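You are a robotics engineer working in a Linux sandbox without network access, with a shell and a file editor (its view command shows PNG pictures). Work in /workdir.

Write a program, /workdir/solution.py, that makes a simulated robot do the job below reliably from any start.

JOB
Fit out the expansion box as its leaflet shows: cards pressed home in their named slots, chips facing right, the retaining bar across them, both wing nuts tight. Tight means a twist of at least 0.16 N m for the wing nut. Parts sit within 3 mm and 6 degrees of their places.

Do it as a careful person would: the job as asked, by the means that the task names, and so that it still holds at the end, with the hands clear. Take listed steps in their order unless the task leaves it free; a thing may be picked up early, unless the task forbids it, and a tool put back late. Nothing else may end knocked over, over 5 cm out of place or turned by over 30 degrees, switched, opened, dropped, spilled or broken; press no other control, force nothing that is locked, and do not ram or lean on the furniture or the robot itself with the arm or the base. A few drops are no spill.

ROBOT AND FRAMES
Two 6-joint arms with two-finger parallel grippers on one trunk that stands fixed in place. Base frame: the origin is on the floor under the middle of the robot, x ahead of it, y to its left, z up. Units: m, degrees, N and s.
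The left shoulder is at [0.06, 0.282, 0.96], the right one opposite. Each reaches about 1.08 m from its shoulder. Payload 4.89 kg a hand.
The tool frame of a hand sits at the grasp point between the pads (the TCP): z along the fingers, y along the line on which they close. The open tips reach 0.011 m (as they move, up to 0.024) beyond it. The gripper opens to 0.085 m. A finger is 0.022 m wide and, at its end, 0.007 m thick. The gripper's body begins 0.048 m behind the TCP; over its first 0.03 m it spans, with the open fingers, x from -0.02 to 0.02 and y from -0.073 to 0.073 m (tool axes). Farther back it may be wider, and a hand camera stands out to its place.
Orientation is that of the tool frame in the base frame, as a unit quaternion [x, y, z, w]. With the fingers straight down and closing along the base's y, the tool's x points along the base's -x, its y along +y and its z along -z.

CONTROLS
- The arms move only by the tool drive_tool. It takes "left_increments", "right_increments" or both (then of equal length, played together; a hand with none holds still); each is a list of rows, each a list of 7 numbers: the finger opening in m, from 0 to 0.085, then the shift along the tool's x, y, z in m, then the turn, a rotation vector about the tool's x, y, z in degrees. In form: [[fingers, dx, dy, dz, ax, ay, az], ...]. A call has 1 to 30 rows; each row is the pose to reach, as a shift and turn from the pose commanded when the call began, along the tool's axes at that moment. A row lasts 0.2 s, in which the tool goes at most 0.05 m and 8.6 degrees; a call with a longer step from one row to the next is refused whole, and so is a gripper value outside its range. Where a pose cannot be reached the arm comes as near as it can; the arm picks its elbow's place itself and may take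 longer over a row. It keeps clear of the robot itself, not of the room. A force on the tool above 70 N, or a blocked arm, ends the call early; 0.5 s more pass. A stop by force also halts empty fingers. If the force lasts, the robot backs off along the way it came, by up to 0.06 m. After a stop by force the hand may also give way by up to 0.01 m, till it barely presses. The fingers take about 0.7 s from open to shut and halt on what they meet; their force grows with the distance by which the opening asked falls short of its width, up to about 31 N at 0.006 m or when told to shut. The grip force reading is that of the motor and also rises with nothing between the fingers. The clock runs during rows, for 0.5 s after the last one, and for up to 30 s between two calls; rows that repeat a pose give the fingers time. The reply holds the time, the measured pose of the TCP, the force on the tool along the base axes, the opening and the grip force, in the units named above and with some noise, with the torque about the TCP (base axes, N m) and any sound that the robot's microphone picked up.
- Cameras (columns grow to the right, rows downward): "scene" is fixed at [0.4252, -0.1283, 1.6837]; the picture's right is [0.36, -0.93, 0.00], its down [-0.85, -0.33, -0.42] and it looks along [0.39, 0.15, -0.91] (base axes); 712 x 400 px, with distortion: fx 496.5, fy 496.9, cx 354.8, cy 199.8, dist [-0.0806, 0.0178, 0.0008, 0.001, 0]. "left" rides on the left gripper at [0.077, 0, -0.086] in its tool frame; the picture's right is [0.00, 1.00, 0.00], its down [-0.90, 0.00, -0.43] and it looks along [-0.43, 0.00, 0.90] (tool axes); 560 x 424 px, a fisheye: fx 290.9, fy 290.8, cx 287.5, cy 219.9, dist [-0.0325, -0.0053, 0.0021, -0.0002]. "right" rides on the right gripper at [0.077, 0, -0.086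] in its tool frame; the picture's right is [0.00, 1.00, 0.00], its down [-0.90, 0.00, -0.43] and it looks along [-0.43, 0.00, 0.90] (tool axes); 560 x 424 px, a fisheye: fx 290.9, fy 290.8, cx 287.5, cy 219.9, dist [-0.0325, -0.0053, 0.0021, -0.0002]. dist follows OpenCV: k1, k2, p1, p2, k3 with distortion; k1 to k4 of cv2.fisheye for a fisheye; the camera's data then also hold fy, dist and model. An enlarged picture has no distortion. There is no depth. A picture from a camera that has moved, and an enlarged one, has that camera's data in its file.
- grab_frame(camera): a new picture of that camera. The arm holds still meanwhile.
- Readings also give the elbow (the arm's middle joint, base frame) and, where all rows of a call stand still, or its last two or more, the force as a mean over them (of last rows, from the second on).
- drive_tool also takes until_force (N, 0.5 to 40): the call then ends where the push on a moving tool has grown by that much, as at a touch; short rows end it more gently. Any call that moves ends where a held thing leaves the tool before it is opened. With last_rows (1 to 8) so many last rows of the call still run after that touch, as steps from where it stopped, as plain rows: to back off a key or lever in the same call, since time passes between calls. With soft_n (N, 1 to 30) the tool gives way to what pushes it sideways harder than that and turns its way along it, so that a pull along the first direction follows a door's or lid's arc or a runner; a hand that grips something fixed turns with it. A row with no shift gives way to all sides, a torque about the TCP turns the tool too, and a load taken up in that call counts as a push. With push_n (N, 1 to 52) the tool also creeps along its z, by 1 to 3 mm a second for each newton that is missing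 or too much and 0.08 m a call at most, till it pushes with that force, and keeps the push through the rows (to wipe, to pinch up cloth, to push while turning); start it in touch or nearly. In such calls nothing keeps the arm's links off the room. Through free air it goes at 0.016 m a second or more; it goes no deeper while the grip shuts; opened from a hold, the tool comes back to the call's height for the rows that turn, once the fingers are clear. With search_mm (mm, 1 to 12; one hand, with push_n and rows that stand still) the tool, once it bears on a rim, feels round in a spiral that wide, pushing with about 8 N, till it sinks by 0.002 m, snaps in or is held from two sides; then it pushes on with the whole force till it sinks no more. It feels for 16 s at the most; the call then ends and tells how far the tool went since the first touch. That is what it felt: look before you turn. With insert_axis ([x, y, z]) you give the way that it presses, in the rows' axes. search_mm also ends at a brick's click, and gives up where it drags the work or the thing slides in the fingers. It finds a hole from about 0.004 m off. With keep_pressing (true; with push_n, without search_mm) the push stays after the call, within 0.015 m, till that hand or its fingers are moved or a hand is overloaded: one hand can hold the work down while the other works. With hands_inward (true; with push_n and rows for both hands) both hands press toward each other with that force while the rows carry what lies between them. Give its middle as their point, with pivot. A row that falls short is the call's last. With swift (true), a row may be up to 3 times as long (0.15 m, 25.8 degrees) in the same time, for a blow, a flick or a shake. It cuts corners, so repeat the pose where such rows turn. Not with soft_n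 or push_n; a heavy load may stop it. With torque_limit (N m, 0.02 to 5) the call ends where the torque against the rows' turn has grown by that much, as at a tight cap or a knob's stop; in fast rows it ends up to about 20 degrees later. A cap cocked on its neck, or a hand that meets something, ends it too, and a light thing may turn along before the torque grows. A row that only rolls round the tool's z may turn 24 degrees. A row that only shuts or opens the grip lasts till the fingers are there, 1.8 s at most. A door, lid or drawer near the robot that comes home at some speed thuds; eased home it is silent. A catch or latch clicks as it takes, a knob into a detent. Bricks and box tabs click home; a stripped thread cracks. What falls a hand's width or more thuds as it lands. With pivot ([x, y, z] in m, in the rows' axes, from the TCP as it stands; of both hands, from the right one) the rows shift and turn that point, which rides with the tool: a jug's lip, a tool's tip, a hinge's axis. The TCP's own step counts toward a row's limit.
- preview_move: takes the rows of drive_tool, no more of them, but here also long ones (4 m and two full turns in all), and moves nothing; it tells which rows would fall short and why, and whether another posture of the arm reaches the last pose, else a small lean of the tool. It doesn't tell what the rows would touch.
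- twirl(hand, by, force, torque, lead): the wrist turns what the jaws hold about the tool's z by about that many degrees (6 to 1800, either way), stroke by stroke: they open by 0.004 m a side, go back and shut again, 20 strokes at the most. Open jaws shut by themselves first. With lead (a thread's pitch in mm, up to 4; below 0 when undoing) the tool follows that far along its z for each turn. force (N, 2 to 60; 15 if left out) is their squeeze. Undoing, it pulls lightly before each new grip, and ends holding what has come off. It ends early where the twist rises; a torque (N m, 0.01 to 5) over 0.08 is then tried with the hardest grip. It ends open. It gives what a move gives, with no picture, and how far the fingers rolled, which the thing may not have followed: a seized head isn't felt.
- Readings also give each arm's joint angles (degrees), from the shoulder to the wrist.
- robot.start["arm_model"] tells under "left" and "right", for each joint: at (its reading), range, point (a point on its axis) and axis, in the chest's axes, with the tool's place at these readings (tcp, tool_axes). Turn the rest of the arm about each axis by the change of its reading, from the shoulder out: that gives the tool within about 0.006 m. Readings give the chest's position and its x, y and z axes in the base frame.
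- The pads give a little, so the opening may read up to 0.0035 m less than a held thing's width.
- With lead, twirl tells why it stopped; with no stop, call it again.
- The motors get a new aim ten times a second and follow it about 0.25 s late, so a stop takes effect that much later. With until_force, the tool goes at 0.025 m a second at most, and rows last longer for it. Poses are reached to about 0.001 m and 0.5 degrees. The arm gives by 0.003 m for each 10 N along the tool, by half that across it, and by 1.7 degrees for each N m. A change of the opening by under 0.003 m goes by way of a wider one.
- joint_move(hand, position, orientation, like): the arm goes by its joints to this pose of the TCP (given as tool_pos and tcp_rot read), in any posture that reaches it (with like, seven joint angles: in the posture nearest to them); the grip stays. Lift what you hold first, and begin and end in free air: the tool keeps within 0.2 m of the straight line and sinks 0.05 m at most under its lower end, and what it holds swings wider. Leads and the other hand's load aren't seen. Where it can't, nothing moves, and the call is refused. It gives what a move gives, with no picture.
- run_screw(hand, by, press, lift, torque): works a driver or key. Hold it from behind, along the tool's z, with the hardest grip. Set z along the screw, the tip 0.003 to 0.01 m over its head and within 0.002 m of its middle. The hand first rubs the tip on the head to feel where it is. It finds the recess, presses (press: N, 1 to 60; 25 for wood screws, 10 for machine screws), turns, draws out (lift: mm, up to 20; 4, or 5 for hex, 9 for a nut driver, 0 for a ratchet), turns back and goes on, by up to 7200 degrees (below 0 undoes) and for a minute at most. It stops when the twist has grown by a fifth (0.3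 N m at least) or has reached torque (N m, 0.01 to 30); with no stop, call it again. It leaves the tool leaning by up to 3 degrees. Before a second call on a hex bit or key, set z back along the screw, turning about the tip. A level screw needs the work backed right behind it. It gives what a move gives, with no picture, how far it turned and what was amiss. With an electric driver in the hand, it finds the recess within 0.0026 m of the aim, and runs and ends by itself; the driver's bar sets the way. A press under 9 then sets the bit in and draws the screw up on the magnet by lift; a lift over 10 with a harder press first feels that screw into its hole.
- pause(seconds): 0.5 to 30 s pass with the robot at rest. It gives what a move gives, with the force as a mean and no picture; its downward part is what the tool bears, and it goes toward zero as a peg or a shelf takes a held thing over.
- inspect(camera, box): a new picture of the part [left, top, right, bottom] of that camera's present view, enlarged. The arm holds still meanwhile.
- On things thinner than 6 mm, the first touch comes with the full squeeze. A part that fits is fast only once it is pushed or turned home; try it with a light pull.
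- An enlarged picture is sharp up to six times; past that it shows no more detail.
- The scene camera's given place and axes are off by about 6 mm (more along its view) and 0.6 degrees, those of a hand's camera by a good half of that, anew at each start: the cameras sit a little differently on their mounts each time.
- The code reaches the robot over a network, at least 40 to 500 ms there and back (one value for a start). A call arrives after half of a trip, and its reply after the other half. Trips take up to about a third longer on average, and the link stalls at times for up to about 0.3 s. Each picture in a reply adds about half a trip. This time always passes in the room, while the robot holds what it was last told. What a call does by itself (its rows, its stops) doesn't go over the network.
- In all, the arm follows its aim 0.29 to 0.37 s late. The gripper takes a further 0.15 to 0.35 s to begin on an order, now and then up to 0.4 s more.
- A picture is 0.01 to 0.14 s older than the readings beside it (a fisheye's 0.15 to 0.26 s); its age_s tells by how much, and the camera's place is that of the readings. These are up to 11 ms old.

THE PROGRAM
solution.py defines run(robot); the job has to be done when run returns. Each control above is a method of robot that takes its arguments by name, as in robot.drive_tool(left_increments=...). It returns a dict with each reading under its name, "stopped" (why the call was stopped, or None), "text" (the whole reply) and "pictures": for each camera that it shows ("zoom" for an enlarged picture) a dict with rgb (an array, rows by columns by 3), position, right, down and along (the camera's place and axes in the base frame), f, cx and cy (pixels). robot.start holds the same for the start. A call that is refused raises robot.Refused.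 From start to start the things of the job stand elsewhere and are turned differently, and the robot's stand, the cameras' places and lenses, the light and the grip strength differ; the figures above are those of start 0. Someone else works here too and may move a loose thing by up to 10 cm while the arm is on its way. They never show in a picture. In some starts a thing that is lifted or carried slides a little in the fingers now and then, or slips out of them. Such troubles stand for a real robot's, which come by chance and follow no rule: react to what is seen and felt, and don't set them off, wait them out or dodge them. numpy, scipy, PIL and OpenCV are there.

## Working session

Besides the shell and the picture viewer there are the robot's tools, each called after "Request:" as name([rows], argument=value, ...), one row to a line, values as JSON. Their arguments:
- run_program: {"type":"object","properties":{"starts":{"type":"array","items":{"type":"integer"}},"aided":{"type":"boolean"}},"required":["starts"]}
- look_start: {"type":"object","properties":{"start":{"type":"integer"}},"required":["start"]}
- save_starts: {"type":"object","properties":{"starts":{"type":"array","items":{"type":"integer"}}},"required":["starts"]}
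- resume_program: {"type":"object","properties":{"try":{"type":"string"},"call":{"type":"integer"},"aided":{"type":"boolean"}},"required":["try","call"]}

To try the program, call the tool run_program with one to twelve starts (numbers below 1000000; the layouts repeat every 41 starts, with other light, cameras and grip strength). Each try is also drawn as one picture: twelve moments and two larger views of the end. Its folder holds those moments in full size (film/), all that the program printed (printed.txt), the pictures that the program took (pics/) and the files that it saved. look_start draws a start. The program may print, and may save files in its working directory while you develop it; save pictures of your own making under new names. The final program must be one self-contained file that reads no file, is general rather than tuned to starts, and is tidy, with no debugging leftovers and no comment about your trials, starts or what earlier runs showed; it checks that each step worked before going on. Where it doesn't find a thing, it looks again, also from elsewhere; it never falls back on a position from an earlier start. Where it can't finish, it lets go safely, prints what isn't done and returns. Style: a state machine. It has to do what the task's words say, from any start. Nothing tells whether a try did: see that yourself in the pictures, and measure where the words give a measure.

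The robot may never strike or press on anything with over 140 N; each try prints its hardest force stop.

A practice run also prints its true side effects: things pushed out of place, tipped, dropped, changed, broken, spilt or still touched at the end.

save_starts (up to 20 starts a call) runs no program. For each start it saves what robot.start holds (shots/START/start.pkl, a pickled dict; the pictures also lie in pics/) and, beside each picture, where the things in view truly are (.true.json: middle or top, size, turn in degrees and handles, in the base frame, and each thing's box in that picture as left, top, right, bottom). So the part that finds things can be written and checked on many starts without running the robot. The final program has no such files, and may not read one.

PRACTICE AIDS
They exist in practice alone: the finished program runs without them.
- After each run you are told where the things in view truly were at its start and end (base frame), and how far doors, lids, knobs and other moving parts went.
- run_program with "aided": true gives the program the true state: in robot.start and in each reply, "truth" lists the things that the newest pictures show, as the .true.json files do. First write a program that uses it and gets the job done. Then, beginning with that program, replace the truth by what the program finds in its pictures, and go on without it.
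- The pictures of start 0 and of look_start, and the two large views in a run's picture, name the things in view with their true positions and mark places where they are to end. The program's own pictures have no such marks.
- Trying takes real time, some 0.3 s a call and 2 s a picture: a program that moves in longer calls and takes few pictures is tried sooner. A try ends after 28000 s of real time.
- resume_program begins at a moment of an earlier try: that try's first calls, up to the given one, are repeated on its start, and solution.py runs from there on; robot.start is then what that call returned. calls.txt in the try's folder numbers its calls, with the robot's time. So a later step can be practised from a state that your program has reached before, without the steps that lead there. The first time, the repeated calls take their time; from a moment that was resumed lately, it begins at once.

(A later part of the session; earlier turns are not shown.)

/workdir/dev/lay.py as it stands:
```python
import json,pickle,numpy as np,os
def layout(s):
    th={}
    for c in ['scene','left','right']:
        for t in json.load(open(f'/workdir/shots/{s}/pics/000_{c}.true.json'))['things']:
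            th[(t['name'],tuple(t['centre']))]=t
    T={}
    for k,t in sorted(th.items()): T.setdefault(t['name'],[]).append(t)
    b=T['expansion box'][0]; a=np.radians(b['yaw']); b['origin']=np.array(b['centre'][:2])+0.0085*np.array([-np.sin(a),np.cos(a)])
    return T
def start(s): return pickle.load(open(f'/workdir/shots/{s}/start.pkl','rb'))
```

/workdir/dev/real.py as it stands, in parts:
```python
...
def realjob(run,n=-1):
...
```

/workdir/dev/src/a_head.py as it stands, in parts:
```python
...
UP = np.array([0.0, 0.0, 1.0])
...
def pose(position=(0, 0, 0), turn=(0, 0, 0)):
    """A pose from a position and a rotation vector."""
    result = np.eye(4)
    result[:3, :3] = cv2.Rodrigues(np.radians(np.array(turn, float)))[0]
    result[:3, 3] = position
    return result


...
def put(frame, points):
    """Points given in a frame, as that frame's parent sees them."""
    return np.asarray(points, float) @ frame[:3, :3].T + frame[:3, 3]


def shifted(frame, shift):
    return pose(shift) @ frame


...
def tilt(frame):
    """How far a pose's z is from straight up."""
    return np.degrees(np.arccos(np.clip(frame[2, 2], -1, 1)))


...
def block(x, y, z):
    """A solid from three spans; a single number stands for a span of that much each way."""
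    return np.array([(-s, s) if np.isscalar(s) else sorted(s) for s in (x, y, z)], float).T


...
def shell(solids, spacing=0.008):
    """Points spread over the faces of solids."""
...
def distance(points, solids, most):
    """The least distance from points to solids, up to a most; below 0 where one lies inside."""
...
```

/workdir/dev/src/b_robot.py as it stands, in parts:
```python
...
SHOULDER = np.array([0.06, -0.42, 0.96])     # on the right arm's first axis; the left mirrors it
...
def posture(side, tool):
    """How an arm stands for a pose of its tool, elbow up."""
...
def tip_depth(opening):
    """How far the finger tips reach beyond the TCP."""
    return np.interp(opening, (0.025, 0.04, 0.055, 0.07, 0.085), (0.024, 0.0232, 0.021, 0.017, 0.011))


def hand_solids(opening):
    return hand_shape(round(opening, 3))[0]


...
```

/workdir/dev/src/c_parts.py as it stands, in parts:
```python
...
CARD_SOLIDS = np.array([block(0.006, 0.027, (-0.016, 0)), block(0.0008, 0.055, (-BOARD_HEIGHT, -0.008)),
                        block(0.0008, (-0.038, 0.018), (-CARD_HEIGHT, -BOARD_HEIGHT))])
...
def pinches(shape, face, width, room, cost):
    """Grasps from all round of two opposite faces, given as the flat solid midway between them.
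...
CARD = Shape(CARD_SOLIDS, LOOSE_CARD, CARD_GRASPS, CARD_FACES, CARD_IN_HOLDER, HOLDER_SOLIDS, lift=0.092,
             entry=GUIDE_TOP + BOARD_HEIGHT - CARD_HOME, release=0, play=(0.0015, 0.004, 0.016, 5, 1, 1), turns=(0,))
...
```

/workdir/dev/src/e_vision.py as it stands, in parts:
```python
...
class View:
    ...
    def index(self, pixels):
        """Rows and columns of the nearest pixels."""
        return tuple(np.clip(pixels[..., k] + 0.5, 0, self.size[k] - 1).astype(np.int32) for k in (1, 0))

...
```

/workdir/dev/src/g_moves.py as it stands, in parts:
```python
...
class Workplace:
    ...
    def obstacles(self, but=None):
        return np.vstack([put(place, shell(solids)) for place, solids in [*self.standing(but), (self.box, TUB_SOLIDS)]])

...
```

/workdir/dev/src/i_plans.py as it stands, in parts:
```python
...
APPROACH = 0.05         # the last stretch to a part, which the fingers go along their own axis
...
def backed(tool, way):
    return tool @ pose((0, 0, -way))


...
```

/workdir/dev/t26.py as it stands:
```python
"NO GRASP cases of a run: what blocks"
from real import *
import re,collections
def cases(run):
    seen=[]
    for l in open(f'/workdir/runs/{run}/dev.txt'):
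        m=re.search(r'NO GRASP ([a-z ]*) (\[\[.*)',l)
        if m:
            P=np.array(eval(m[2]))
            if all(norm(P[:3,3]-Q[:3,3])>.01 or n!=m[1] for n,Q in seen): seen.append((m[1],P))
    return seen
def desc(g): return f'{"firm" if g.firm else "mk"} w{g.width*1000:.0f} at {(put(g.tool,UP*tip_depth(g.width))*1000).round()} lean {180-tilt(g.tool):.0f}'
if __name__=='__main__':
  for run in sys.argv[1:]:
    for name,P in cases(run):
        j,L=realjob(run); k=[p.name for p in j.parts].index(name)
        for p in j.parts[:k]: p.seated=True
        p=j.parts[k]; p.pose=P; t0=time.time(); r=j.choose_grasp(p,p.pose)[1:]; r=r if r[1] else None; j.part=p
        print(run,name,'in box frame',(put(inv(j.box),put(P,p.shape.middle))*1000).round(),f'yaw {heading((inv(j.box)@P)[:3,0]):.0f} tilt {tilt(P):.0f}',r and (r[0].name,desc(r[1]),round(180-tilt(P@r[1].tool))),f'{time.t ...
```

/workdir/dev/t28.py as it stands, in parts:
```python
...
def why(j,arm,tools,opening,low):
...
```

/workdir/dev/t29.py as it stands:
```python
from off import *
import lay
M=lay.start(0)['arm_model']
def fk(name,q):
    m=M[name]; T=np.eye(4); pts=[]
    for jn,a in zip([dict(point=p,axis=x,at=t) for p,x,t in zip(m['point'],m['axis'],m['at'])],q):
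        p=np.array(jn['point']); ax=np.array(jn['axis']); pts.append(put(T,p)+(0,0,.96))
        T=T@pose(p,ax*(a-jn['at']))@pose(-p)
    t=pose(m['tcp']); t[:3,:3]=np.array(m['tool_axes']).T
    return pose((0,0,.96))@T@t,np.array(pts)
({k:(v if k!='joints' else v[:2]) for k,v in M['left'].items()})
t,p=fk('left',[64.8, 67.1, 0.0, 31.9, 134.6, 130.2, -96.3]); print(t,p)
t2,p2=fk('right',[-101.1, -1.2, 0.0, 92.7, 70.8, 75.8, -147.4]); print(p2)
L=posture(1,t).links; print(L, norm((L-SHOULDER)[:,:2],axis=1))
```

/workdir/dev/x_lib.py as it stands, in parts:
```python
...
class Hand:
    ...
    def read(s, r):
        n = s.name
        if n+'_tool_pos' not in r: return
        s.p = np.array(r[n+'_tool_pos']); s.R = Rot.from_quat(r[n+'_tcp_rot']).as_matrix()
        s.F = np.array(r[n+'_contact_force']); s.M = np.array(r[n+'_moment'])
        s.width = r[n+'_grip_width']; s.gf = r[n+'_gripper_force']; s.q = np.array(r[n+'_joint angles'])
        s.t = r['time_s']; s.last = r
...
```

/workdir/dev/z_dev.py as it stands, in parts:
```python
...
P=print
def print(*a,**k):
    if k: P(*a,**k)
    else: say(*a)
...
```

View /workdir/view/a.png

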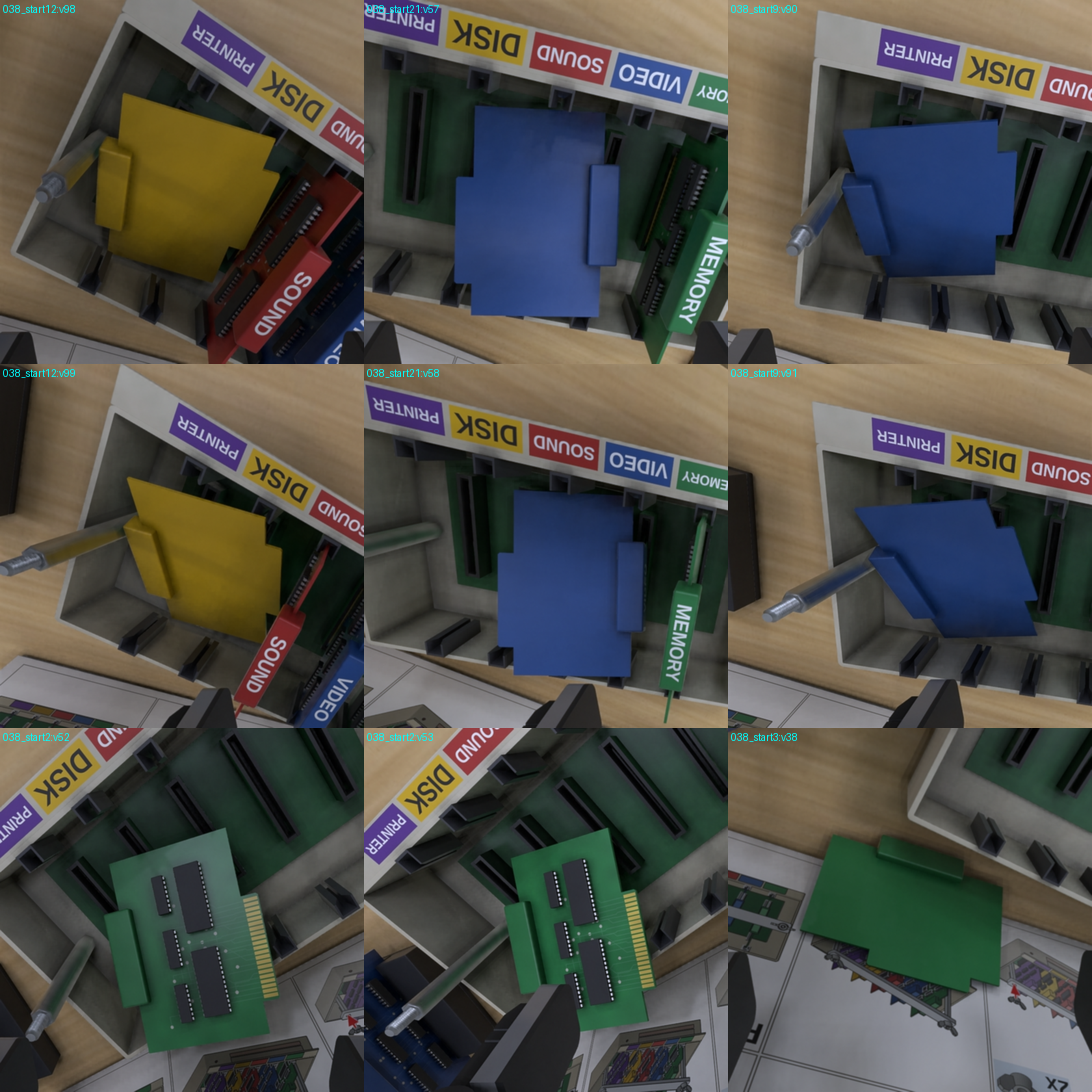

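```bash
cd /workdir/dev; cat > t33.py <<'EOF'
import sys; args=sys.argv[1:]; sys.argv=sys.argv[:1]
from t28 import *
fam={'69+':(block(0.0008,(0.027,0.055),(-0.0425,-0.0425)),0.069,0.009,0),'69-':(block(0.0008,(-0.055,-0.038),(-0.0425,-0.0425)),0.069,0.009,0),
 '77':(block(0.0008,(0.018,0.027),(-0.0385,-0.0385)),0.077,0.008,0),'53n':(block(0.006, 0, (-0.016, 0)), 0.0534, 0.006, 0),'16n':(block(0.006, 0.027, (-0.008, -0.008)), 0.016, 0.006, 0.4)}
G={k:pinches(CARD,*f) for k,f in fam.items()}
body=shell(CARD_SOLIDS,.002)
def skewed(gs,a):
    out=[]
    for g in gs:
        for s in (a,-a):
            tip=tip_depth(g.width); t=g.tool@pose((0,0,tip),(s,0,0))@pose((0,0,-tip))
            for back in (0,.001,.002,.003):
                tt=backed(t,back)
                if distance(put(inv(tt),body),[*hand_solids(g.opening)],.001)>.0003: out.append(replace(g,tool=tt)); break
    return out
for k in ('69+','69-','77','16n','53n'): G[k+'s']=skewed(G[k],12)
print({k:len(v) for k,v in G.items()})
for a in args:
    run,n=a.split(':'); name,P=cases(run)[int(n)]
    j,L=realjob(run); k=[p.name for p in j.parts].index(name)
    for p in j.parts[:k]: p.seated=True
    p=j.parts[k]; p.pose=P; low=j.obstacles(but=p); around=np.vstack([low,put(P,shell(p.shape.solids))]); s=''
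    for key,gs in G.items():
        C=collections.Counter()
        for g in gs:
            t=P@g.tool
            if 180-tilt(t)>65: continue
            for arm in j.arms:
                r=why(j,arm,[t,backed(t,.02),shifted(t,UP*p.shape.lift)],g.opening,low)
                if r=='ok': st=backed(t,APPROACH); r=why(j,arm,[st,shifted(st,UP*.03)],g.opening,around)
                C[r]+=1
        s+=f' {key}:{C["ok"]}'
    Q=inv(j.box)@P
    print(a,(put(Q,CARD.middle)*1000).round(),'y axis',Q[:3,1].round(2),'z',Q[:3,2].round(2),s,flush=True)
EOF
python3 t33.py 037_start4:0 037_start13:0 038_start12:0 038_start21:0 038_start9:0 037_start3:0 037_start3:1 037_start3:2 037_start3:3 037_start9:0 037_start17:0 037_start2:0 038_start3:0
```

```text
{'69+': 52, '69-': 80, '77': 130, '53n': 98, '16n': 40, '69+s': 96, '69-s': 132, '77s': 106, '16ns': 60, '53ns': 20}
037_start4:0 [ 1. -4. 44.] y axis [-0.05 -0.9   0.44] z [-1.    0.05 -0.02]  69+:0 69-:0 77:0 53n:0 16n:0 69+s:0 69-s:0 77s:22 16ns:0 53ns:0
037_start13:0 [33.  5. 31.] y axis [-0.97  0.23  0.  ] z [ 0.23  0.97 -0.  ]  69+:0 69-:0 77:0 53n:0 16n:0 69+s:0 69-s:0 77s:0 16ns:0 53ns:0
038_start12:0 [51.  3. 41.] y axis [-0.28  0.86 -0.43] z [ 0.96  0.26 -0.1 ]  69+:0 69-:1 77:0 53n:0 16n:0 69+s:0 69-s:4 77s:0 16ns:0 53ns:0
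038_start21:0 [-1.  5. 48.] y axis [ 0.17 -0.91 -0.38] z [-0.99 -0.15 -0.07]  69+:0 69-:3 77:0 53n:0 16n:0 69+s:0 69-s:0 77s:4 16ns:4 53ns:0
038_start9:0 [50.  3. 41.] y axis [-0.29  0.86 -0.43] z [ 0.96  0.27 -0.1 ]  69+:0 69-:0 77:0 53n:0 16n:0 69+s:0 69-s:3 77s:4 16ns:0 53ns:0
037_start3:0 [305. 128.  15.] y axis [-0.8   0.59 -0.14] z [ 0.6   0.79 -0.13]  69+:0 69-:0 77:0 53n:0 16n:0 69+s:0 69-s:0 77s:0 16ns:2 53ns:2
037_start3:1 [173. -15.  22.] y axis [ 0.09 -1.   -0.04] z [-0.93 -0.07 -0.36]  69+:0 69-:0 77:0 53n:0 16n:0 69+s:3 69-s:0 77s:0 16ns:0 53ns:0
037_start3:2 [175.  70.  21.] y axis [-0.4   0.86 -0.32] z [ 0.91  0.4  -0.08]  69+:0 69-:0 77:0 53n:0 16n:0 69+s:0 69-s:0 77s:0 16ns:0 53ns:0
037_start3:3 [165. -37.  19.] y axis [-0.19 -0.96 -0.19] z [-0.96  0.23 -0.18]  69+:0 69-:0 77:0 53n:0 16n:0 69+s:0 69-s:0 77s:0 16ns:0 53ns:0
037_start9:0 [ 54. 105.   4.] y axis [ 1.   -0.   -0.01] z [0.   1.   0.08]  69+:0 69-:0 77:0 53n:0 16n:0 69+s:0 69-s:0 77s:0 16ns:0 53ns:0
037_start17:0 [61. 51. 67.] y axis [-0.6  -0.43 -0.68] z [ 0.8  -0.32 -0.5 ]  69+:0 69-:4 77:0 53n:0 16n:0 69+s:0 69-s:7 77s:0 16ns:0 53ns:0
037_start2:0 [156.  27.  28.] y axis [ 0.22 -0.96  0.16] z [0.83 0.27 0.49]  69+:0 69-:0 77:0 53n:0 16n:0 69+s:0 69-s:0 77s:0 16ns:2 53ns:0
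038_start3:0 [ 86. 115.  41.] y axis [0.99 0.13 0.  ] z [ 0.07 -0.48 -0.88]  69+:0 69-:0 77:0 53n:0 16n:0 69+s:0 69-s:0 77s:0 16ns:0 53ns:0
```

```bash
cd /workdir/dev; grep "out of reach" ../runs/038_start15/dev.txt | sed -n '1p;8p' | cut -c100-300; tail -12 ../runs/038_start15/dev.txt | cut -c1-100 | head -8; python3 - <<'EOF'
import re
s=open('t29.py').read().split("({k:")[0]
exec(s)
l=[x for x in open('/workdir/runs/038_start15/dev.txt') if 'out of reach' in x][0]
qs=[eval(x) for x in re.findall(r'\[[^\]]*\]',l)]
t,p=fk('left',qs[0]); t2,p2=fk('right',qs[1]); print(t,p,t2,p2,sep='\n')
L=posture(1,t).links; print(norm((L-SHOULDER)[:,:2],axis=1)); R=posture(-1,t2).links; print(norm(L[:,None]-R,axis=2).min())
EOF
```

```text
t the other arm; short by 0.024 m and 8.0 degrees) [65.0, 64.7, 0.0, 36.1, 137.5, 126.6, -105.2] [-100.3, 0.1, 0.0, 91.0, 69.3, 77.4, -151.8]
t the other arm; short by 0.033 m and 0.0 degrees) [66.3, 61.8, 0.0, 44.3, 152.7, 108.9, -119.5] [-100.3, 0.2, 0.0, 91.0, 69.3, 77.4, -151.8]
318s c168 give_up memory card left
319s c169 left hand out of reach, approached as far as the arm can: row 1 (row 1: the arm would meet
319s c169 TROUBLE give_up the left arm: a move fell short
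323s c172 give_up memory card left
324s c173 left hand out of reach, approached as far as the arm can: row 1 (row 1: the arm would meet
324s c173 TROUBLE give_up the left arm: a move fell short
328s c176 give_up memory card left
329s c177 left hand out of reach, approached as far as the arm can: row 1 (row 1: the arm would meet
[[ 0.6456  0.1757  0.7431  0.4774]
 [ 0.4485 -0.8749 -0.1828 -0.4508]
 [ 0.618   0.4514 -0.6437  0.9721]
 [ 0.      0.      0.      1.    ]]
[[ 0.06    0.42    0.96  ]
 [-0.0651  0.3616  0.96  ]
 [-0.0651  0.3616  0.96  ]
 [ 0.216   0.0688  1.1417]
 [ 0.3788 -0.2803  1.0682]
 [ 0.2637 -0.3339  1.0682]
 [ 0.3719 -0.4248  1.0635]]
[[-0.5932 -0.755   0.2795  0.1727]
 [-0.6849  0.6557  0.3177 -0.8447]
 [-0.4231 -0.003  -0.9061  1.121 ]
 [ 0.      0.      0.      1.    ]]
[[ 0.06   -0.42    0.96  ]
 [ 0.1957 -0.4447  0.96  ]
 [ 0.1957 -0.4447  0.96  ]
 [ 0.0667 -0.4219  1.385 ]
 [-0.0034 -0.8076  1.3775]
 [ 0.1216 -0.8303  1.3775]
 [ 0.1329 -0.8899  1.2497]]
[0.2821 0.2379 0.2262 0.2211 0.2881 0.3551 0.3594 0.3748 0.4001 0.4334 0.4732 0.5179]
0.3504495347588127
```

```bash
cd /workdir/dev; ls; wc -l src/*.py; cat build.sh lg.sh ed.py
```

```text
build.sh
cal.pkl
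cal0.pkl
cal1.pkl
chips.pkl
e1.py
e10.py
e11.py
e12.py
e13.py
e14.py
e2.py
e3.py
e4.py
e5.py
e6.py
e7.py
e8.py
e9.py
ed.py
g1.py
g2.py
g3.py
g4.py
g5.py
g6.py
g7.py
g8.py
gal.py
geo.py
lay.py
lg.sh
mv.py
o1.txt
o2.txt
off.py
old
r1.py
real.py
show.py
show2.py
shp.py
src
sv.py
t1.py
t10.py
t11.py
t12.py
t13.py
t14.py
t15.py
t16.py
t17.py
t18.py
t19.py
t2.py
t20.py
t21.py
t22.py
t23.py
t24.py
t25.py
t26.py
t27.py
t28.py
t29.py
t3.py
t30.py
t31.py
t32.py
t33.py
t4.py
t5.py
t6.py
t7.py
t8.py
t9.py
t_ik.py
t_plan.py
t_plan2.py
v1.py
v10.py
v11.py
v12.py
v13.py
v14.py
v15.py
v2.py
v3.py
v4.py
v5.py
v6.py
v7.py
v8.py
v9.py
x_lib.py
z_dev.py
   179 src/a_head.py
    74 src/b_robot.py
   265 src/c_parts.py
   151 src/d_arm.py
   273 src/e_vision.py
   149 src/f_find.py
   121 src/f_loose.py
   115 src/g_moves.py
   240 src/h_looks.py
   226 src/i_plans.py
   392 src/j_job.py
  2185 total
#!/bin/bash
# build.sh            -> the final file;  build.sh dev ['extra line'] -> with the logging tail
cd /workdir/dev/src
if [ -n "$1" ]; then cat [a-p]_*.py ../z_dev.py > /workdir/solution.py; echo "$2" >> /workdir/solution.py; else cat [a-p]_*.py > /workdir/solution.py; fi
python3 -m py_compile /workdir/solution.py && wc -l /workdir/solution.py
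#!/bin/bash
# compact logs of a batch: lg.sh 036 [max lines]
cd /workdir/runs
for d in $1_*; do echo "== $d"; grep -v "find_box\|survey\|finish\|heard\|is in place\|is tight\|give_up\|search/examine\|commanded pose is now" $d/dev.txt | awk '!(/LOOSE/ && match($0,/share 0\.[0-4]/))' | sed -E "s/wing nut/nut/g; s/retaining //g; s/ c[0-9]+ / /; s/TROUBLE /T /; s/ at \[[^]]*\] err/ err/; s/NO GRASP ([a-z ]*) .*/NO GRASP \1/; s/\{'name'.*'centre': (\[[^]]*\]).*'yaw': ([-0-9.]*), 'tilt': ([0-9]*).*/\1 \2 \3/; s/ +/ /g; s/makeshift/mk/; s/_run_code\///" | grep -v "lies where no\|is not to be found\|hand_over [a-z]* [a-z]* [a-z]*$\|side_views\|read_card\|take True\|had to be pushed\|^[0-9]*s shove [a-z]* [a-z]* [a-z]*$" | cut -c1-135 | head -${2:-60}; done
def sub(f,a,b,n=1):
    f='/workdir/dev/'+(f if '/' in f or f.startswith('z_') or f=='off.py' else 'src/'+f)
    s=open(f).read(); assert s.count(a)>=1,(f,a); assert n==0 or s.count(a)==n,(f,a,s.count(a)); open(f,'w').write(s.replace(a,b))
def cut(f,a,b,new):
    "replace from a up to (not including) b"
    f='/workdir/dev/'+(f if '/' in f or f.startswith('z_') or f=='off.py' else 'src/'+f)
    s=open(f).read(); assert s.count(a)==1,(f,a,s.count(a)); i=s.index(a); j=s.index(b,i+1) if b else len(s); open(f,'w').write(s[:i]+new+s[j:])
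```

```bash
cd /workdir/dev; cat src/a_head.py src/b_robot.py src/c_parts.py
```

```text
"""Fits out the expansion box: five cards, the retaining bar, two wing nuts.

Poses are 4 x 4 matrices, in the base frame unless named otherwise; units are m, degrees and N.
A solid is a pair of corners (low, high) of a block in its owner's frame.
"""
import itertools
from dataclasses import dataclass, field, replace
from functools import cache, cached_property
from operator import itemgetter

import cv2
import numpy as np
from numpy.linalg import inv, norm
from scipy.spatial.transform import Rotation

UP = np.array([0.0, 0.0, 1.0])
NO_POINTS = np.zeros((0, 3))
RANK = itemgetter(0)        # options are compared by their first entry


# ---------------------------------------------------------------------------------------- poses

def pose(position=(0, 0, 0), turn=(0, 0, 0)):
    """A pose from a position and a rotation vector."""
    result = np.eye(4)
    result[:3, :3] = cv2.Rodrigues(np.radians(np.array(turn, float)))[0]
    result[:3, 3] = position
    return result


def level(position, yaw):
    return pose(position, UP * yaw)


def put(frame, points):
    """Points given in a frame, as that frame's parent sees them."""
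    return np.asarray(points, float) @ frame[:3, :3].T + frame[:3, 3]


def shifted(frame, shift):
    return pose(shift) @ frame


def turned(frame, point, turn):
    """A pose turned about a point of the base frame."""
    return pose(point, turn) @ pose(-np.asarray(point)) @ frame


def turn_of(frame):
    return Rotation.from_matrix(frame[:3, :3]).as_rotvec(degrees=True)


def tilt(frame):
    """How far a pose's z is from straight up."""
    return np.degrees(np.arccos(np.clip(frame[2, 2], -1, 1)))


def heading(vector):
    return np.degrees(np.arctan2(vector[1], vector[0]))


def direction(yaw):
    return np.array([np.cos(np.radians(yaw)), np.sin(np.radians(yaw)), 0.0])


def between(first, last, share):
    """The pose so far along the straight way from one pose to another."""
    result = first @ pose(turn=share * turn_of(inv(first) @ last))
    result[:3, 3] += share * (last[:3, 3] - first[:3, 3])
    return result


def tool_pose(point, yaw, lean=0.0, depth=0.0):
    """The tool with its fingers down and its camera facing along yaw. A lean tips the fingers
    that way too. The point lies on the tool's axis, depth beyond the TCP."""
    return level(point, yaw) @ pose(turn=(0, 180 - lean, 0)) @ pose((0, 0, -depth))


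# --------------------------------------------------------------------------------------- solids

def block(x, y, z):
    """A solid from three spans; a single number stands for a span of that much each way."""
    return np.array([(-s, s) if np.isscalar(s) else sorted(s) for s in (x, y, z)], float).T


def corners(solids):
    return np.array([c for solid in solids for c in itertools.product(*solid.T)])


def shell(solids, spacing=0.008):
    """Points spread over the faces of solids."""
    points = []
    for low, high in solids:
        steps = [np.linspace(a, b, int((b - a) / spacing) + 2) for a, b in zip(low, high)]
        grid = np.stack(np.meshgrid(*steps), -1).reshape(-1, 3)
        points.append(grid[((grid == low) | (grid == high)).any(1)])
    return np.concatenate(points)


def distance(points, solids, most):
    """The least distance from points to solids, up to a most; below 0 where one lies inside."""
    points = np.ascontiguousarray(points.T)
    for low, high in solids:
        out = np.maximum(low[:, None] - points, points - high[:, None])
        out = out[:, out.max(0) < most]
        most = (norm(np.maximum(out, 0), axis=0) + np.minimum(out.max(0), 0)).min(initial=most)
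    return most


def gap_to(things, points, most):
    """The same for things, each a pose with its solids."""
    return min((distance(put(inv(frame), points), solids, most) for frame, solids in things), default=most)


def entry(eye, rays, solids):
    """How many times its length each ray must be drawn out from the eye to meet a solid."""
    solids = np.asarray(solids)
    a, b = ((solids[:, k] - eye) / (rays[:, None] + 1e-12) for k in (0, 1))
    enter, leave = np.minimum(a, b).max(2), np.maximum(a, b).min(2)
    return np.where((enter < leave) & (enter > 0), enter, np.inf).min(1)


def hidden(eye, points, solids):
    """Which points have a solid between them and the eye."""
    return entry(eye, points - eye, solids) < 1 - 0.0015 / norm(points - eye, axis=1)


def filling(solids, spacing):
    """Grains that fill solids. A grain is two vectors: its place and its areas as seen along x, y and z."""
    grains = []
    for low, high in solids:
        size = high - low
        cells = list(itertools.product(*[(np.arange(count) + 0.5) / count for count in np.ceil(size / spacing)]))
        grains += [(low + size * cell, size.prod() / size / len(cells)) for cell in cells]
    return np.array(grains)


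def rectangle(x, y):
    (x0, y0, _), (x1, y1, _) = block(x, y, 0)
    return [(x0, y0), (x1, y0), (x1, y1), (x0, y1)]


def circle(radius, x=0.0, count=16):
    """A counter-clockwise outline whose sides touch a circle."""
    reach = radius / np.cos(np.pi / count)
    return [(reach * direction(yaw))[:2] + (x, 0) for yaw in np.arange(count) * 360 / count]


def prism(outline, top, bottom=None, spacing=0.004, frame=np.eye(4)):
    """Edge samples of an outline (counter-clockwise; clockwise for a hole) drawn out along z.
    A sample is four vectors: its place, its direction and the normals of the two faces that meet there."""
    def line(first, last, *faces):
        count = max(1, round(norm(last - first) / spacing))
        return [(first + (last - first) * (k + 0.5) / count, (last - first) / norm(last - first), *faces)
                for k in range(count)]

    points = np.c_[outline, np.zeros(len(outline))]
    sides = np.cross(np.roll(points, -1, 0) - points, UP)
    sides /= norm(sides, axis=1, keepdims=True)
    samples = []
    for first, last, side, earlier in zip(points, np.roll(points, -1, 0), sides, np.roll(sides, 1, 0)):
        samples += line(first + top * UP, last + top * UP, UP, UP if bottom is None else side)
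        if bottom is not None:
            samples += line(first + bottom * UP, last + bottom * UP, -UP, side)
            if top - bottom > spacing and side @ earlier < 0.5:
                samples += line(first + bottom * UP, first + top * UP, side, earlier)
    samples = np.array(samples) @ frame[:3, :3].T
    samples[:, 0] += frame[:3, 3]
    return samples


def stressed(edges, axis, weight):
    """Edge samples in which those that run along an axis count so many times."""
    return np.repeat(edges, np.where(np.abs(edges[:, 1, axis]) > 0.9, weight, 1), axis=0)


def patch(colour, xs, ys, z):
    """Spots of a colour on a grid. A spot is two vectors: its place and its colour."""
    return np.array([((x, y, z), colour) for x in xs for y in ys], float)


# ------------------------------------------------------------------------------------ the robot

SIDES = {"left": 1, "right": -1}
SHOULDER = np.array([0.06, -0.42, 0.96])     # on the right arm's first axis; the left mirrors it
UPPER_ARM, FOREARM = 0.425, 0.392
WRIST_ASIDE, WRIST_AHEAD, WRIST_TO_TCP = 0.134, 0.1, 0.242
LINK_RADIUS = 0.055
ROLL_RANGE = 172.0
CAMERA_MOUNT = pose((0.077, 0, -0.087), (0, -25.5, 0)) @ pose(turn=(0, 0, 90))
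WIDE_OPEN = 0.085


@dataclass
class Posture:
    slack: float            # reach left over; below 0 the pose is out of reach
    folded: bool            # the elbow is bent too far, or leans back toward the trunk
    cramped: bool           # the wrist is nearly straight, or close to the other arm's shoulder
    swing: float            # heading of the arm's plane
    roll: float             # the last joint, counted about the tool's z
    links: np.ndarray       # points along the wrist and the forearm


def posture(side, tool):
    """How an arm stands for a pose of its tool, elbow up."""
    mirror = np.array([1.0, -side, 1.0])
    x, z = tool[:3, 0] * mirror, tool[:3, 2] * mirror
    wrist = tool[:3, 3] * mirror - WRIST_TO_TCP * z - SHOULDER
    radius = max(norm(wrist[:2]), WRIST_ASIDE)
    swing = heading(wrist) - np.degrees(np.arcsin(WRIST_ASIDE / radius))
    ahead, aside = direction(swing), direction(swing + 90)
    link = np.cross(z, aside)
    straightness = norm(link)
    link /= straightness
    bend = wrist - WRIST_AHEAD * link
    end = bend - WRIST_ASIDE * aside
    span = norm(end)
    lift = np.arctan2(end[2], end @ ahead) + np.arccos(np.clip(
        (span ** 2 + UPPER_ARM ** 2 - FOREARM ** 2) / (2 * span * UPPER_ARM), -1, 1))
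    elbow = UPPER_ARM * (np.cos(lift) * ahead + np.sin(lift) * UP)
    links = np.vstack([np.linspace(wrist + 0.06 * z, wrist, 2), np.linspace(wrist, bend, 3)[1:],
                       np.linspace(bend, end, 3)[1:], np.linspace(end, elbow, 7)[1:]])
    roll = np.degrees(np.arctan2(np.cross(x, link) @ z, -x @ link))
    cramped = straightness < 0.4 or norm(links[:, :2] + (0, 2 * SHOULDER[1]), axis=1).min() < 0.31
    return Posture(UPPER_ARM + FOREARM - span, span < 0.25 or lift > np.radians(122), cramped,
                   -side * swing, -side * roll, (links + SHOULDER) * mirror)


def tip_depth(opening):
    """How far the finger tips reach beyond the TCP."""
    return np.interp(opening, (0.025, 0.04, 0.055, 0.07, 0.085), (0.024, 0.0232, 0.021, 0.017, 0.011))


def hand_solids(opening):
    return hand_shape(round(opening, 3))[0]


def hand_points(opening):
    return hand_shape(round(opening, 3))[1]


@cache
def hand_shape(opening):
    """The solids of a hand and points all over them, in the tool's frame."""
    half, tip, knuckles = opening / 2, tip_depth(opening), min(0.065 + 0.11 * opening, 0.073)
    solids = [block(0.039, 0.039, (-0.16, -0.075)), block(0.02, 0.045, (-0.08, -0.048)),
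              block(0.0145, knuckles, (-0.09, -0.048)),
              block((0.03, 0.1), 0.024, (-0.118, -0.082)), block((-0.052, 0), 0.03, (-0.125, -0.083))]
    links = ((0.011, 0.007, 0), (0.0115, 0.0135, 0.005), (0.0195, 0.017, 0.04), (0.0145, 0.035, 0.044),
             (0.0145, 0.046, 0.06))       # half the width, the thickness, and how far behind the tip it begins
    solids += [block(width, (sign * half, sign * min(half + thickness, 0.075)), (-0.05, tip - back))
               for sign in (1, -1) for width, thickness, back in links]
    return np.array(solids), np.unique(shell(solids, 0.012), axis=0)


# ------------------------------------------------------------------------------------ the parts
# Box: origin on the table under the tub's middle, slots along x, labels on the -y side.
# Card: origin on top of the handle, chips toward +x. Bar: origin on its top, length along x.
# Nut: origin under the hub, wings along x.

TABLE_HEIGHT = 0.74          # a first guess; it is measured on the box
# Colours are shares of red, green and blue, less a third each, with the box's cream as white.
COLOURS = {"memory": (-0.115, 0.125, -0.01), "video": (-0.145, -0.04, 0.185), "sound": (0.24, -0.12, -0.12),
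           "disk": (0.15, 0.065, -0.215), "printer": (-0.03, -0.13, 0.16)}    # in the order of slots and steps
GREEN, STEEL, WOOD = COLOURS["memory"], (-0.022, -0.002, 0.024), (0.07, 0.007, -0.077)
SLOT_X = {name: 0.036 * (index - 2) for index, name in enumerate(COLOURS)}
POST_X = (-0.104, 0.104)
MAIN_BOARD, RIM, GUIDE_TOP, STUD_TOP = 0.0117, 0.062, 0.066, 0.119
LABEL_Y = (-0.07854, -0.06466)
CARD_HOME, CARD_IN_HOLDER, CARD_HEIGHT, BOARD_HEIGHT = 0.104, 0.091, 0.086, 0.077
BAR_HOME, BAR_ON_REST, BAR_THICKNESS = 0.113, 0.023, 0.008
HUB_HEIGHT, HUB_WIDTH, WING_HEIGHT, WING_SPAN = 0.009, 0.013, 0.017, 0.033

BOX_SOLIDS = np.array(
    [block(0.115, (-0.08, -0.06), (0, RIM)), block(0.115, (0.06, 0.0628), (0, RIM))]
    + [block((s * 0.112, s * 0.115), 0.06, (0, RIM)) for s in (1, -1)]
    + [block((x - r, x + r), r, (0, top)) for x in POST_X
       for r, top in ((0.0055, 0.103), (0.003, STUD_TOP))]
    + [block((x - 0.005, x + 0.005), (s * 0.051, s * 0.06), (0, GUIDE_TOP))
       for x in SLOT_X.values() for s in (1, -1)])
TUB_SOLIDS = np.array([block(0.112, 0.06, (0, MAIN_BOARD))]
                      + [block((x - 0.005, x + 0.005), (-0.042, 0.022), (0, 0.025)) for x in SLOT_X.values()])
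CARD_SOLIDS = np.array([block(0.006, 0.027, (-0.016, 0)), block(0.0008, 0.055, (-BOARD_HEIGHT, -0.008)),
                        block(0.0008, (-0.038, 0.018), (-CARD_HEIGHT, -BOARD_HEIGHT))])
BAR_SOLIDS = np.array([block(0.114, 0.01, (-BAR_THICKNESS, 0))])
NUT_SOLIDS = np.array([block(0.0045, 0.0045, (0, HUB_HEIGHT))]
                      + [block((s * 0.009, s * 0.015), 0.0015, (0.006, 0.015)) for s in (1, -1)])
HOLDER_SOLIDS = np.array([block(0.03, 0.045, (-CARD_IN_HOLDER, -0.067))])    # the stretch around one card
REST_SOLIDS = np.array([block(0.08, 0.025, (-BAR_ON_REST, -0.018))]
                       + [block((s * 0.062, s * 0.078), 0.025, (-0.018, -BAR_THICKNESS)) for s in (1, -1)])


@dataclass(eq=False)
class Model:
    """What a camera is to see of a thing."""
    solids: np.ndarray
    edges: np.ndarray
    spots: np.ndarray
    trust: float            # the share of its edges that a true fit bears out


NO_SPOTS = np.zeros((0, 2, 3))
BOX = Model(
    BOX_SOLIDS,
    np.concatenate([prism(rectangle((x - 0.01644, x + 0.01644), LABEL_Y), RIM) for x in SLOT_X.values()]
                   + [stressed(prism(outline, z, spacing=0.006), 1, 2) for outline, z in (
                       (rectangle(0.1149, (-0.08, 0.0628)), RIM), (rectangle(0.112, 0.06), RIM),
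                       (rectangle(0.0921, 0.0361), MAIN_BOARD))]),
    np.concatenate([patch(0.7 * np.array(COLOURS[name]), x + np.linspace(-0.013, 0.013, 3), (-0.076, -0.067), RIM)
                    for name, x in SLOT_X.items()]
                   + [patch(GREEN, (-0.054, -0.018, 0.018, 0.054), (-0.015, 0.015), MAIN_BOARD)]),
    0.45)

CARD_EDGES = stressed(np.concatenate([prism(rectangle(0.0058, 0.0267), -0.0003, -0.0155),
                                      prism(rectangle(0.0008, 0.0551), -0.008, -BOARD_HEIGHT)]), 0, 5)
BAR_MODEL = Model(
    BAR_SOLIDS,
    np.concatenate([stressed(prism(rectangle(0.114, 0.01), 0, -0.0077, 0.005), 1, 2)]
                   + [prism(circle(0.00385, x)[::-1], 0) for x in POST_X]),
    patch(STEEL, np.linspace(-0.094, 0.094, 9), (-0.006, 0.006), 0), 0.74)
WING = [(0.0063, 0.0018), (0.012, 0.004), (0.0165, 0.01), (0.0165, 0.015), (0.014, 0.017), (0.01, 0.016),
        (0.0053, 0.0087)]
NUT_MODEL = Model(
    NUT_SOLIDS,
    np.concatenate([prism(circle(0.00575), HUB_HEIGHT), prism(circle(0.00306), HUB_HEIGHT), prism(circle(0.007), 0)]
                   + [prism(WING, 0.0016, -0.0016, 0.0015, level((0, 0, 0), yaw) @ pose(turn=(90, 0, 0))) for yaw in (0, 180)]),
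    NO_SPOTS, 0.8)


# Models for a part that may show any of its sides.
UPSIDE_DOWN = pose(turn=(0, 180, 0))
CARD_OUTLINE = [(-0.0551, -0.008), (-0.0551, -BOARD_HEIGHT), (-0.038, -BOARD_HEIGHT), (-0.038, -CARD_HEIGHT),
                (0.018, -CARD_HEIGHT), (0.018, -BOARD_HEIGHT), (0.0551, -BOARD_HEIGHT), (0.0551, -0.008)]
LOOSE_CARD = Model(
    CARD_SOLIDS,
    np.concatenate([prism(rectangle(0.0058, 0.0267), -0.0003, -0.0155, 0.002),
                    prism(CARD_OUTLINE, 0.0008, -0.0008, frame=level((0, 0, 0), 90) @ pose(turn=(90, 0, 0)))]),
    NO_SPOTS, 0.6)
LOOSE_BAR = Model(
    BAR_SOLIDS,
    np.concatenate([BAR_MODEL.edges] + [prism(circle(0.00385, x)[::-1], 0.0077, frame=UPSIDE_DOWN) for x in POST_X]),
    NO_SPOTS, 0.56)
BAR_ON_EDGE = Model(         # its sides mirror the table, so that only the face on top is to be seen
    BAR_SOLIDS,
    stressed(prism(rectangle(0.114, 0.0042), 0.01, frame=pose((0, 0, -0.004), (-90, 0, 0))), 2, 3),
    np.array([((x, 0.01, -0.004), STEEL) for x in np.linspace(-0.108, 0.108, 19)]), 0.7)
LOOSE_NUT = Model(
    np.vstack([NUT_SOLIDS, [block(0.0064, 0.0028, (0, 0.001))]]),
    np.concatenate([NUT_MODEL.edges] + [prism(circle(radius), 0, frame=UPSIDE_DOWN) for radius in (0.007, 0.0035)]),
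    NO_SPOTS, 0.77)


def card_model(colour):
    return Model(CARD_SOLIDS, CARD_EDGES, np.concatenate(
        [patch(colour, (-0.0045, 0.0045), np.linspace(-0.024, 0.024, 7), 0),
         patch(colour, (0,), (-0.05, -0.04, 0.04, 0.05), -0.008)]), 0.66)


@dataclass(eq=False)
class Grasp:
    tool: np.ndarray        # the tool's pose in the part's frame
    width: float            # of the part between the pads
    opening: float          # of the fingers as they come and go
    cost: float
    firm: bool = False      # it serves to set the part in, not just to take it up or to pass it on


def firm_grasps(point, yaw, most_lean, width, room, cost, sink=0.0, corner=0.0):
    """Grasps from above, leaning either way and with the camera on either side. The finger tips pass
    the point by sink; where they lean, it lies by corner below their middle."""
    tools = [tool_pose(point, yaw, lean, tip_depth(width) - sink) @ pose((-corner * min(lean / 15, 1), 0, 0))
             for lean in range(0, most_lean + 1, 5)]
    return [Grasp(level((0, 0, 0), side) @ tool @ level((0, 0, 0), roll), width, width + room, cost, True)
            for tool in tools for side in (0, 180) for roll in (0, 180)]


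def pinches(shape, face, width, room, cost):
    """Grasps from all round of two opposite faces, given as the flat solid midway between them.
    The more of them the pads cover, and the nearer to the part's middle, the less a grasp costs."""
    size = np.ptp(face, axis=0)
    frame = pose(face.mean(0), ((0, 0, 90), (0, 0, 0), (90, 0, 0))[size.argmin()])
    marks, body = shell([face], np.sort(size)[1] / 16), shell(shape.solids, 0.003)
    hand, whole = [*hand_solids(width + 0.003), *hand_solids(width + room)], np.sort(size)[1:].prod()
    found = []
    for turn in range(0, 360, 15):
        aim = frame @ pose(turn=(0, turn, 0))
        across, _, along = put(inv(aim), marks).T
        for offset in np.linspace(-1, 1, 7 if whole > 1e-4 else 3) * (across.max() + 0.0045):
            under, least = np.abs(across - offset) < 0.01, min(4e-5, 0.4 * whole)
            for tip in along[under].min() + np.array([0.003, 0.0042, 0.006, 0.009, 0.014, 0.022, 0.032]):
                tool, covered = aim @ pose((offset, 0, tip - tip_depth(width))), under & (along < tip - 0.0005)
                area = whole * covered.mean()
                if area > least and distance(put(inv(tool), body), hand, 0.001) > 0.0008:
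                    lever = norm(marks[covered].mean(0) - shape.middle)
                    price = cost + 4 * lever + 0.7 * max(1 - area / min(whole, 4e-4), 0)
                    found += [Grasp(tool @ level((0, 0, 0), roll), width, width + room, price) for roll in (0, 180)]
                    least = 1.35 * area
    return found


def nut_pinches(place):
    """Grasps from all round of a nut that lies anyhow, with the finger tips right down on the ground.
    The best take the wing tips and come from the nut's top, for they let the hand stand it up."""
    for skew in sorted(range(-180, 180, 15), key=lambda skew: abs(np.sin(np.radians(skew)))):
        frame = level((0, 0, 0), heading(place[:3, 0]) + 90 + skew)
        x, y, z = put(inv(frame) @ place, NUT_MODEL.edges[:, 0]).T
        width, touch = np.ptp(y), x[y < y.min() + 0.001].mean() / 2 + x[y > y.max() - 0.001].mean() / 2
        for (sink, cost), lean in itertools.product(((0.0012, 0), (-0.0008, 0.5)), range(0, 41, 10)):
            corner = (touch - np.interp(lean, (0, 10, 40), (0.011, 0.004, 0.001)), y.min() + width / 2, z.min() - sink)
            tool = inv(place) @ frame @ tool_pose(corner, 0, lean, tip_depth(width)) @ pose((-0.011, 0, 0))
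            cost += max(112 - tilt(tool), 0) / 15 if skew % 180 == 0 else 4 + min(abs(skew % 90 - 90), skew % 90) / 45
            yield from (Grasp(tool @ level((0, 0, 0), roll), width, width + 0.009, cost) for roll in (0, 180))


CARD_GRASPS = [grasp for sink, cost in ((0.025, 0), (0.02, 0.1), (0.014, 0.3), (0.008, 0.6))
               for grasp in firm_grasps((0, 0, -0.008), 90, 30, 0.012, 0.01, cost, sink)]
BAR_GRASPS = [grasp for z, reach, cost in ((-0.013, 0.047, 0), (-0.006, 0.075, 0.7))
              for x in np.linspace(-reach, reach, 5)
              for grasp in firm_grasps((x, 0, z), 0, 30, 0.02, 0.016, cost + abs(x) * 5, 0, 0.008)]
NUT_GRASPS = [grasp for yaw, width, cost in ((90, WING_SPAN, 0), (0, HUB_WIDTH, 0.3), (20, HUB_WIDTH, 0.8),
                                            (-20, HUB_WIDTH, 0.8))
              for grasp in firm_grasps((0, 0, 0.002), yaw, 40, width, 0.013, cost, 0, 0.008)]
# A face that may be pinched comes with the part's width there, the room for the fingers, and a cost.
CARD_FACES = [(block(0, 0.027, (-0.016, 0)), 0.012, 0.012, 0),
              (block(0, 0.055, (-BOARD_HEIGHT, -0.008)), 0.0045, 0.018, 0.1),
              (block(0, 0.055, (-BOARD_HEIGHT, -0.008)), 0.0045, 0.009, 0.6),
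              (block(0.006, 0, (-0.016, 0)), 0.0534, 0.012, 0),
              (block(0.006, 0.027, (-0.008, -0.008)), 0.016, 0.012, 0.4)]
BAR_FACES = [(block(0.105, 0, (-BAR_THICKNESS, 0)), 0.02, 0.016, 0),
             (block(0.105, 0.01, (-0.004, -0.004)), BAR_THICKNESS, 0.016, 0)]


@dataclass(eq=False)
class Shape:
    """What all parts of a kind share."""
    solids: np.ndarray
    loose: Model
    grasps: list            # with which it can be set in
    faces: list             # by which it can at least be taken up or passed on
    rest: float             # height of the origin over the table where the part is laid out
    stand: np.ndarray       # solids of what it is laid out on
    lift: float             # how far it must rise there to be free
    entry: float            # how far over its place it first meets the box
    release: float          # how far over its place it is let go
    play: tuple             # how far it may shift and turn in the fingers
    turns: tuple            # the yaws in which it fits its place
    sweep: tuple = (0,)     # yaws that it passes through while it is set in

    @cached_property
    def points(self):
        return shell(self.solids, 0.015)

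    @cached_property
    def middle(self):
        return corners(self.solids).min(0) / 2 + corners(self.solids).max(0) / 2

    @cached_property
    def half(self):
        return np.ptp(corners(self.solids), axis=0) / 2

    @cached_property
    def radius(self):
        return norm(corners(self.solids) - self.middle, axis=1).max()

    @cached_property
    def makeshifts(self):
        return sorted((grasp for face in self.faces for grasp in pinches(self, *face)), key=lambda grasp: grasp.cost)

    @cached_property
    def grains(self):
        return filling(self.solids, min(self.radius / 6, 0.0115))

    @cached_property
    def area(self):
        """The most that it shows of itself."""
        return self.grains[:, 1].sum(0).max()


CARD = Shape(CARD_SOLIDS, LOOSE_CARD, CARD_GRASPS, CARD_FACES, CARD_IN_HOLDER, HOLDER_SOLIDS, lift=0.092,
             entry=GUIDE_TOP + BOARD_HEIGHT - CARD_HOME, release=0, play=(0.0015, 0.004, 0.016, 5, 1, 1), turns=(0,))
BAR = Shape(BAR_SOLIDS, LOOSE_BAR, BAR_GRASPS, BAR_FACES, BAR_ON_REST, REST_SOLIDS, lift=0.03,
            entry=STUD_TOP + BAR_THICKNESS - BAR_HOME, release=0.006, play=(0.004, 0.0015, 0.012, 1.5, 6, 1),
            turns=(0, 180))
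NUT = Shape(NUT_SOLIDS, LOOSE_NUT, NUT_GRASPS, [], 0, (), lift=0.03,
            entry=STUD_TOP - BAR_HOME, release=STUD_TOP - BAR_HOME, play=(0.0015, 0.003, 0.01, 10, 3, 3),
            turns=tuple(range(0, 360, 15)), sweep=(0, -45, -90))


@dataclass(eq=False)
class Part:
    name: str
    shape: Shape
    seat: np.ndarray            # its place, in the box's frame
    model: Model
    colour: tuple
    origin: np.ndarray = None   # where it was first seen
    pose: np.ndarray = None     # where it is; None while that is not known
    lost: np.ndarray = None     # the point at which it went missing
    failed: list = field(default_factory=list)      # grasps that did not work
    shoved: list = field(default_factory=list)      # directions in which it was pushed
    misses: int = 0             # tries to set it in that did not work
    seated: bool = False
    done: bool = False

    def cost(self, grasp):
        """A grasp counts for less with each one like it that did not work."""
        return grasp.cost + 0.5 * sum(norm(turn_of(inv(grasp.tool) @ failed.tool)) < 20 for failed in self.failed)

    def go_missing(self, place):
        self.pose, self.lost, self.seated = None, put(place, self.shape.middle), False


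def parts_in_order():
    return ([Part(f"{name} card", CARD, pose((SLOT_X[name], 0, CARD_HOME)), card_model(colour), colour)
             for name, colour in COLOURS.items()]
            + [Part("retaining bar", BAR, pose((0, 0, BAR_HOME)), BAR_MODEL, STEEL)]
            + [Part(f"{side} wing nut", NUT, pose((x, 0, BAR_HOME)), NUT_MODEL, STEEL)
               for side, x in zip(("left", "right"), POST_X)])
```

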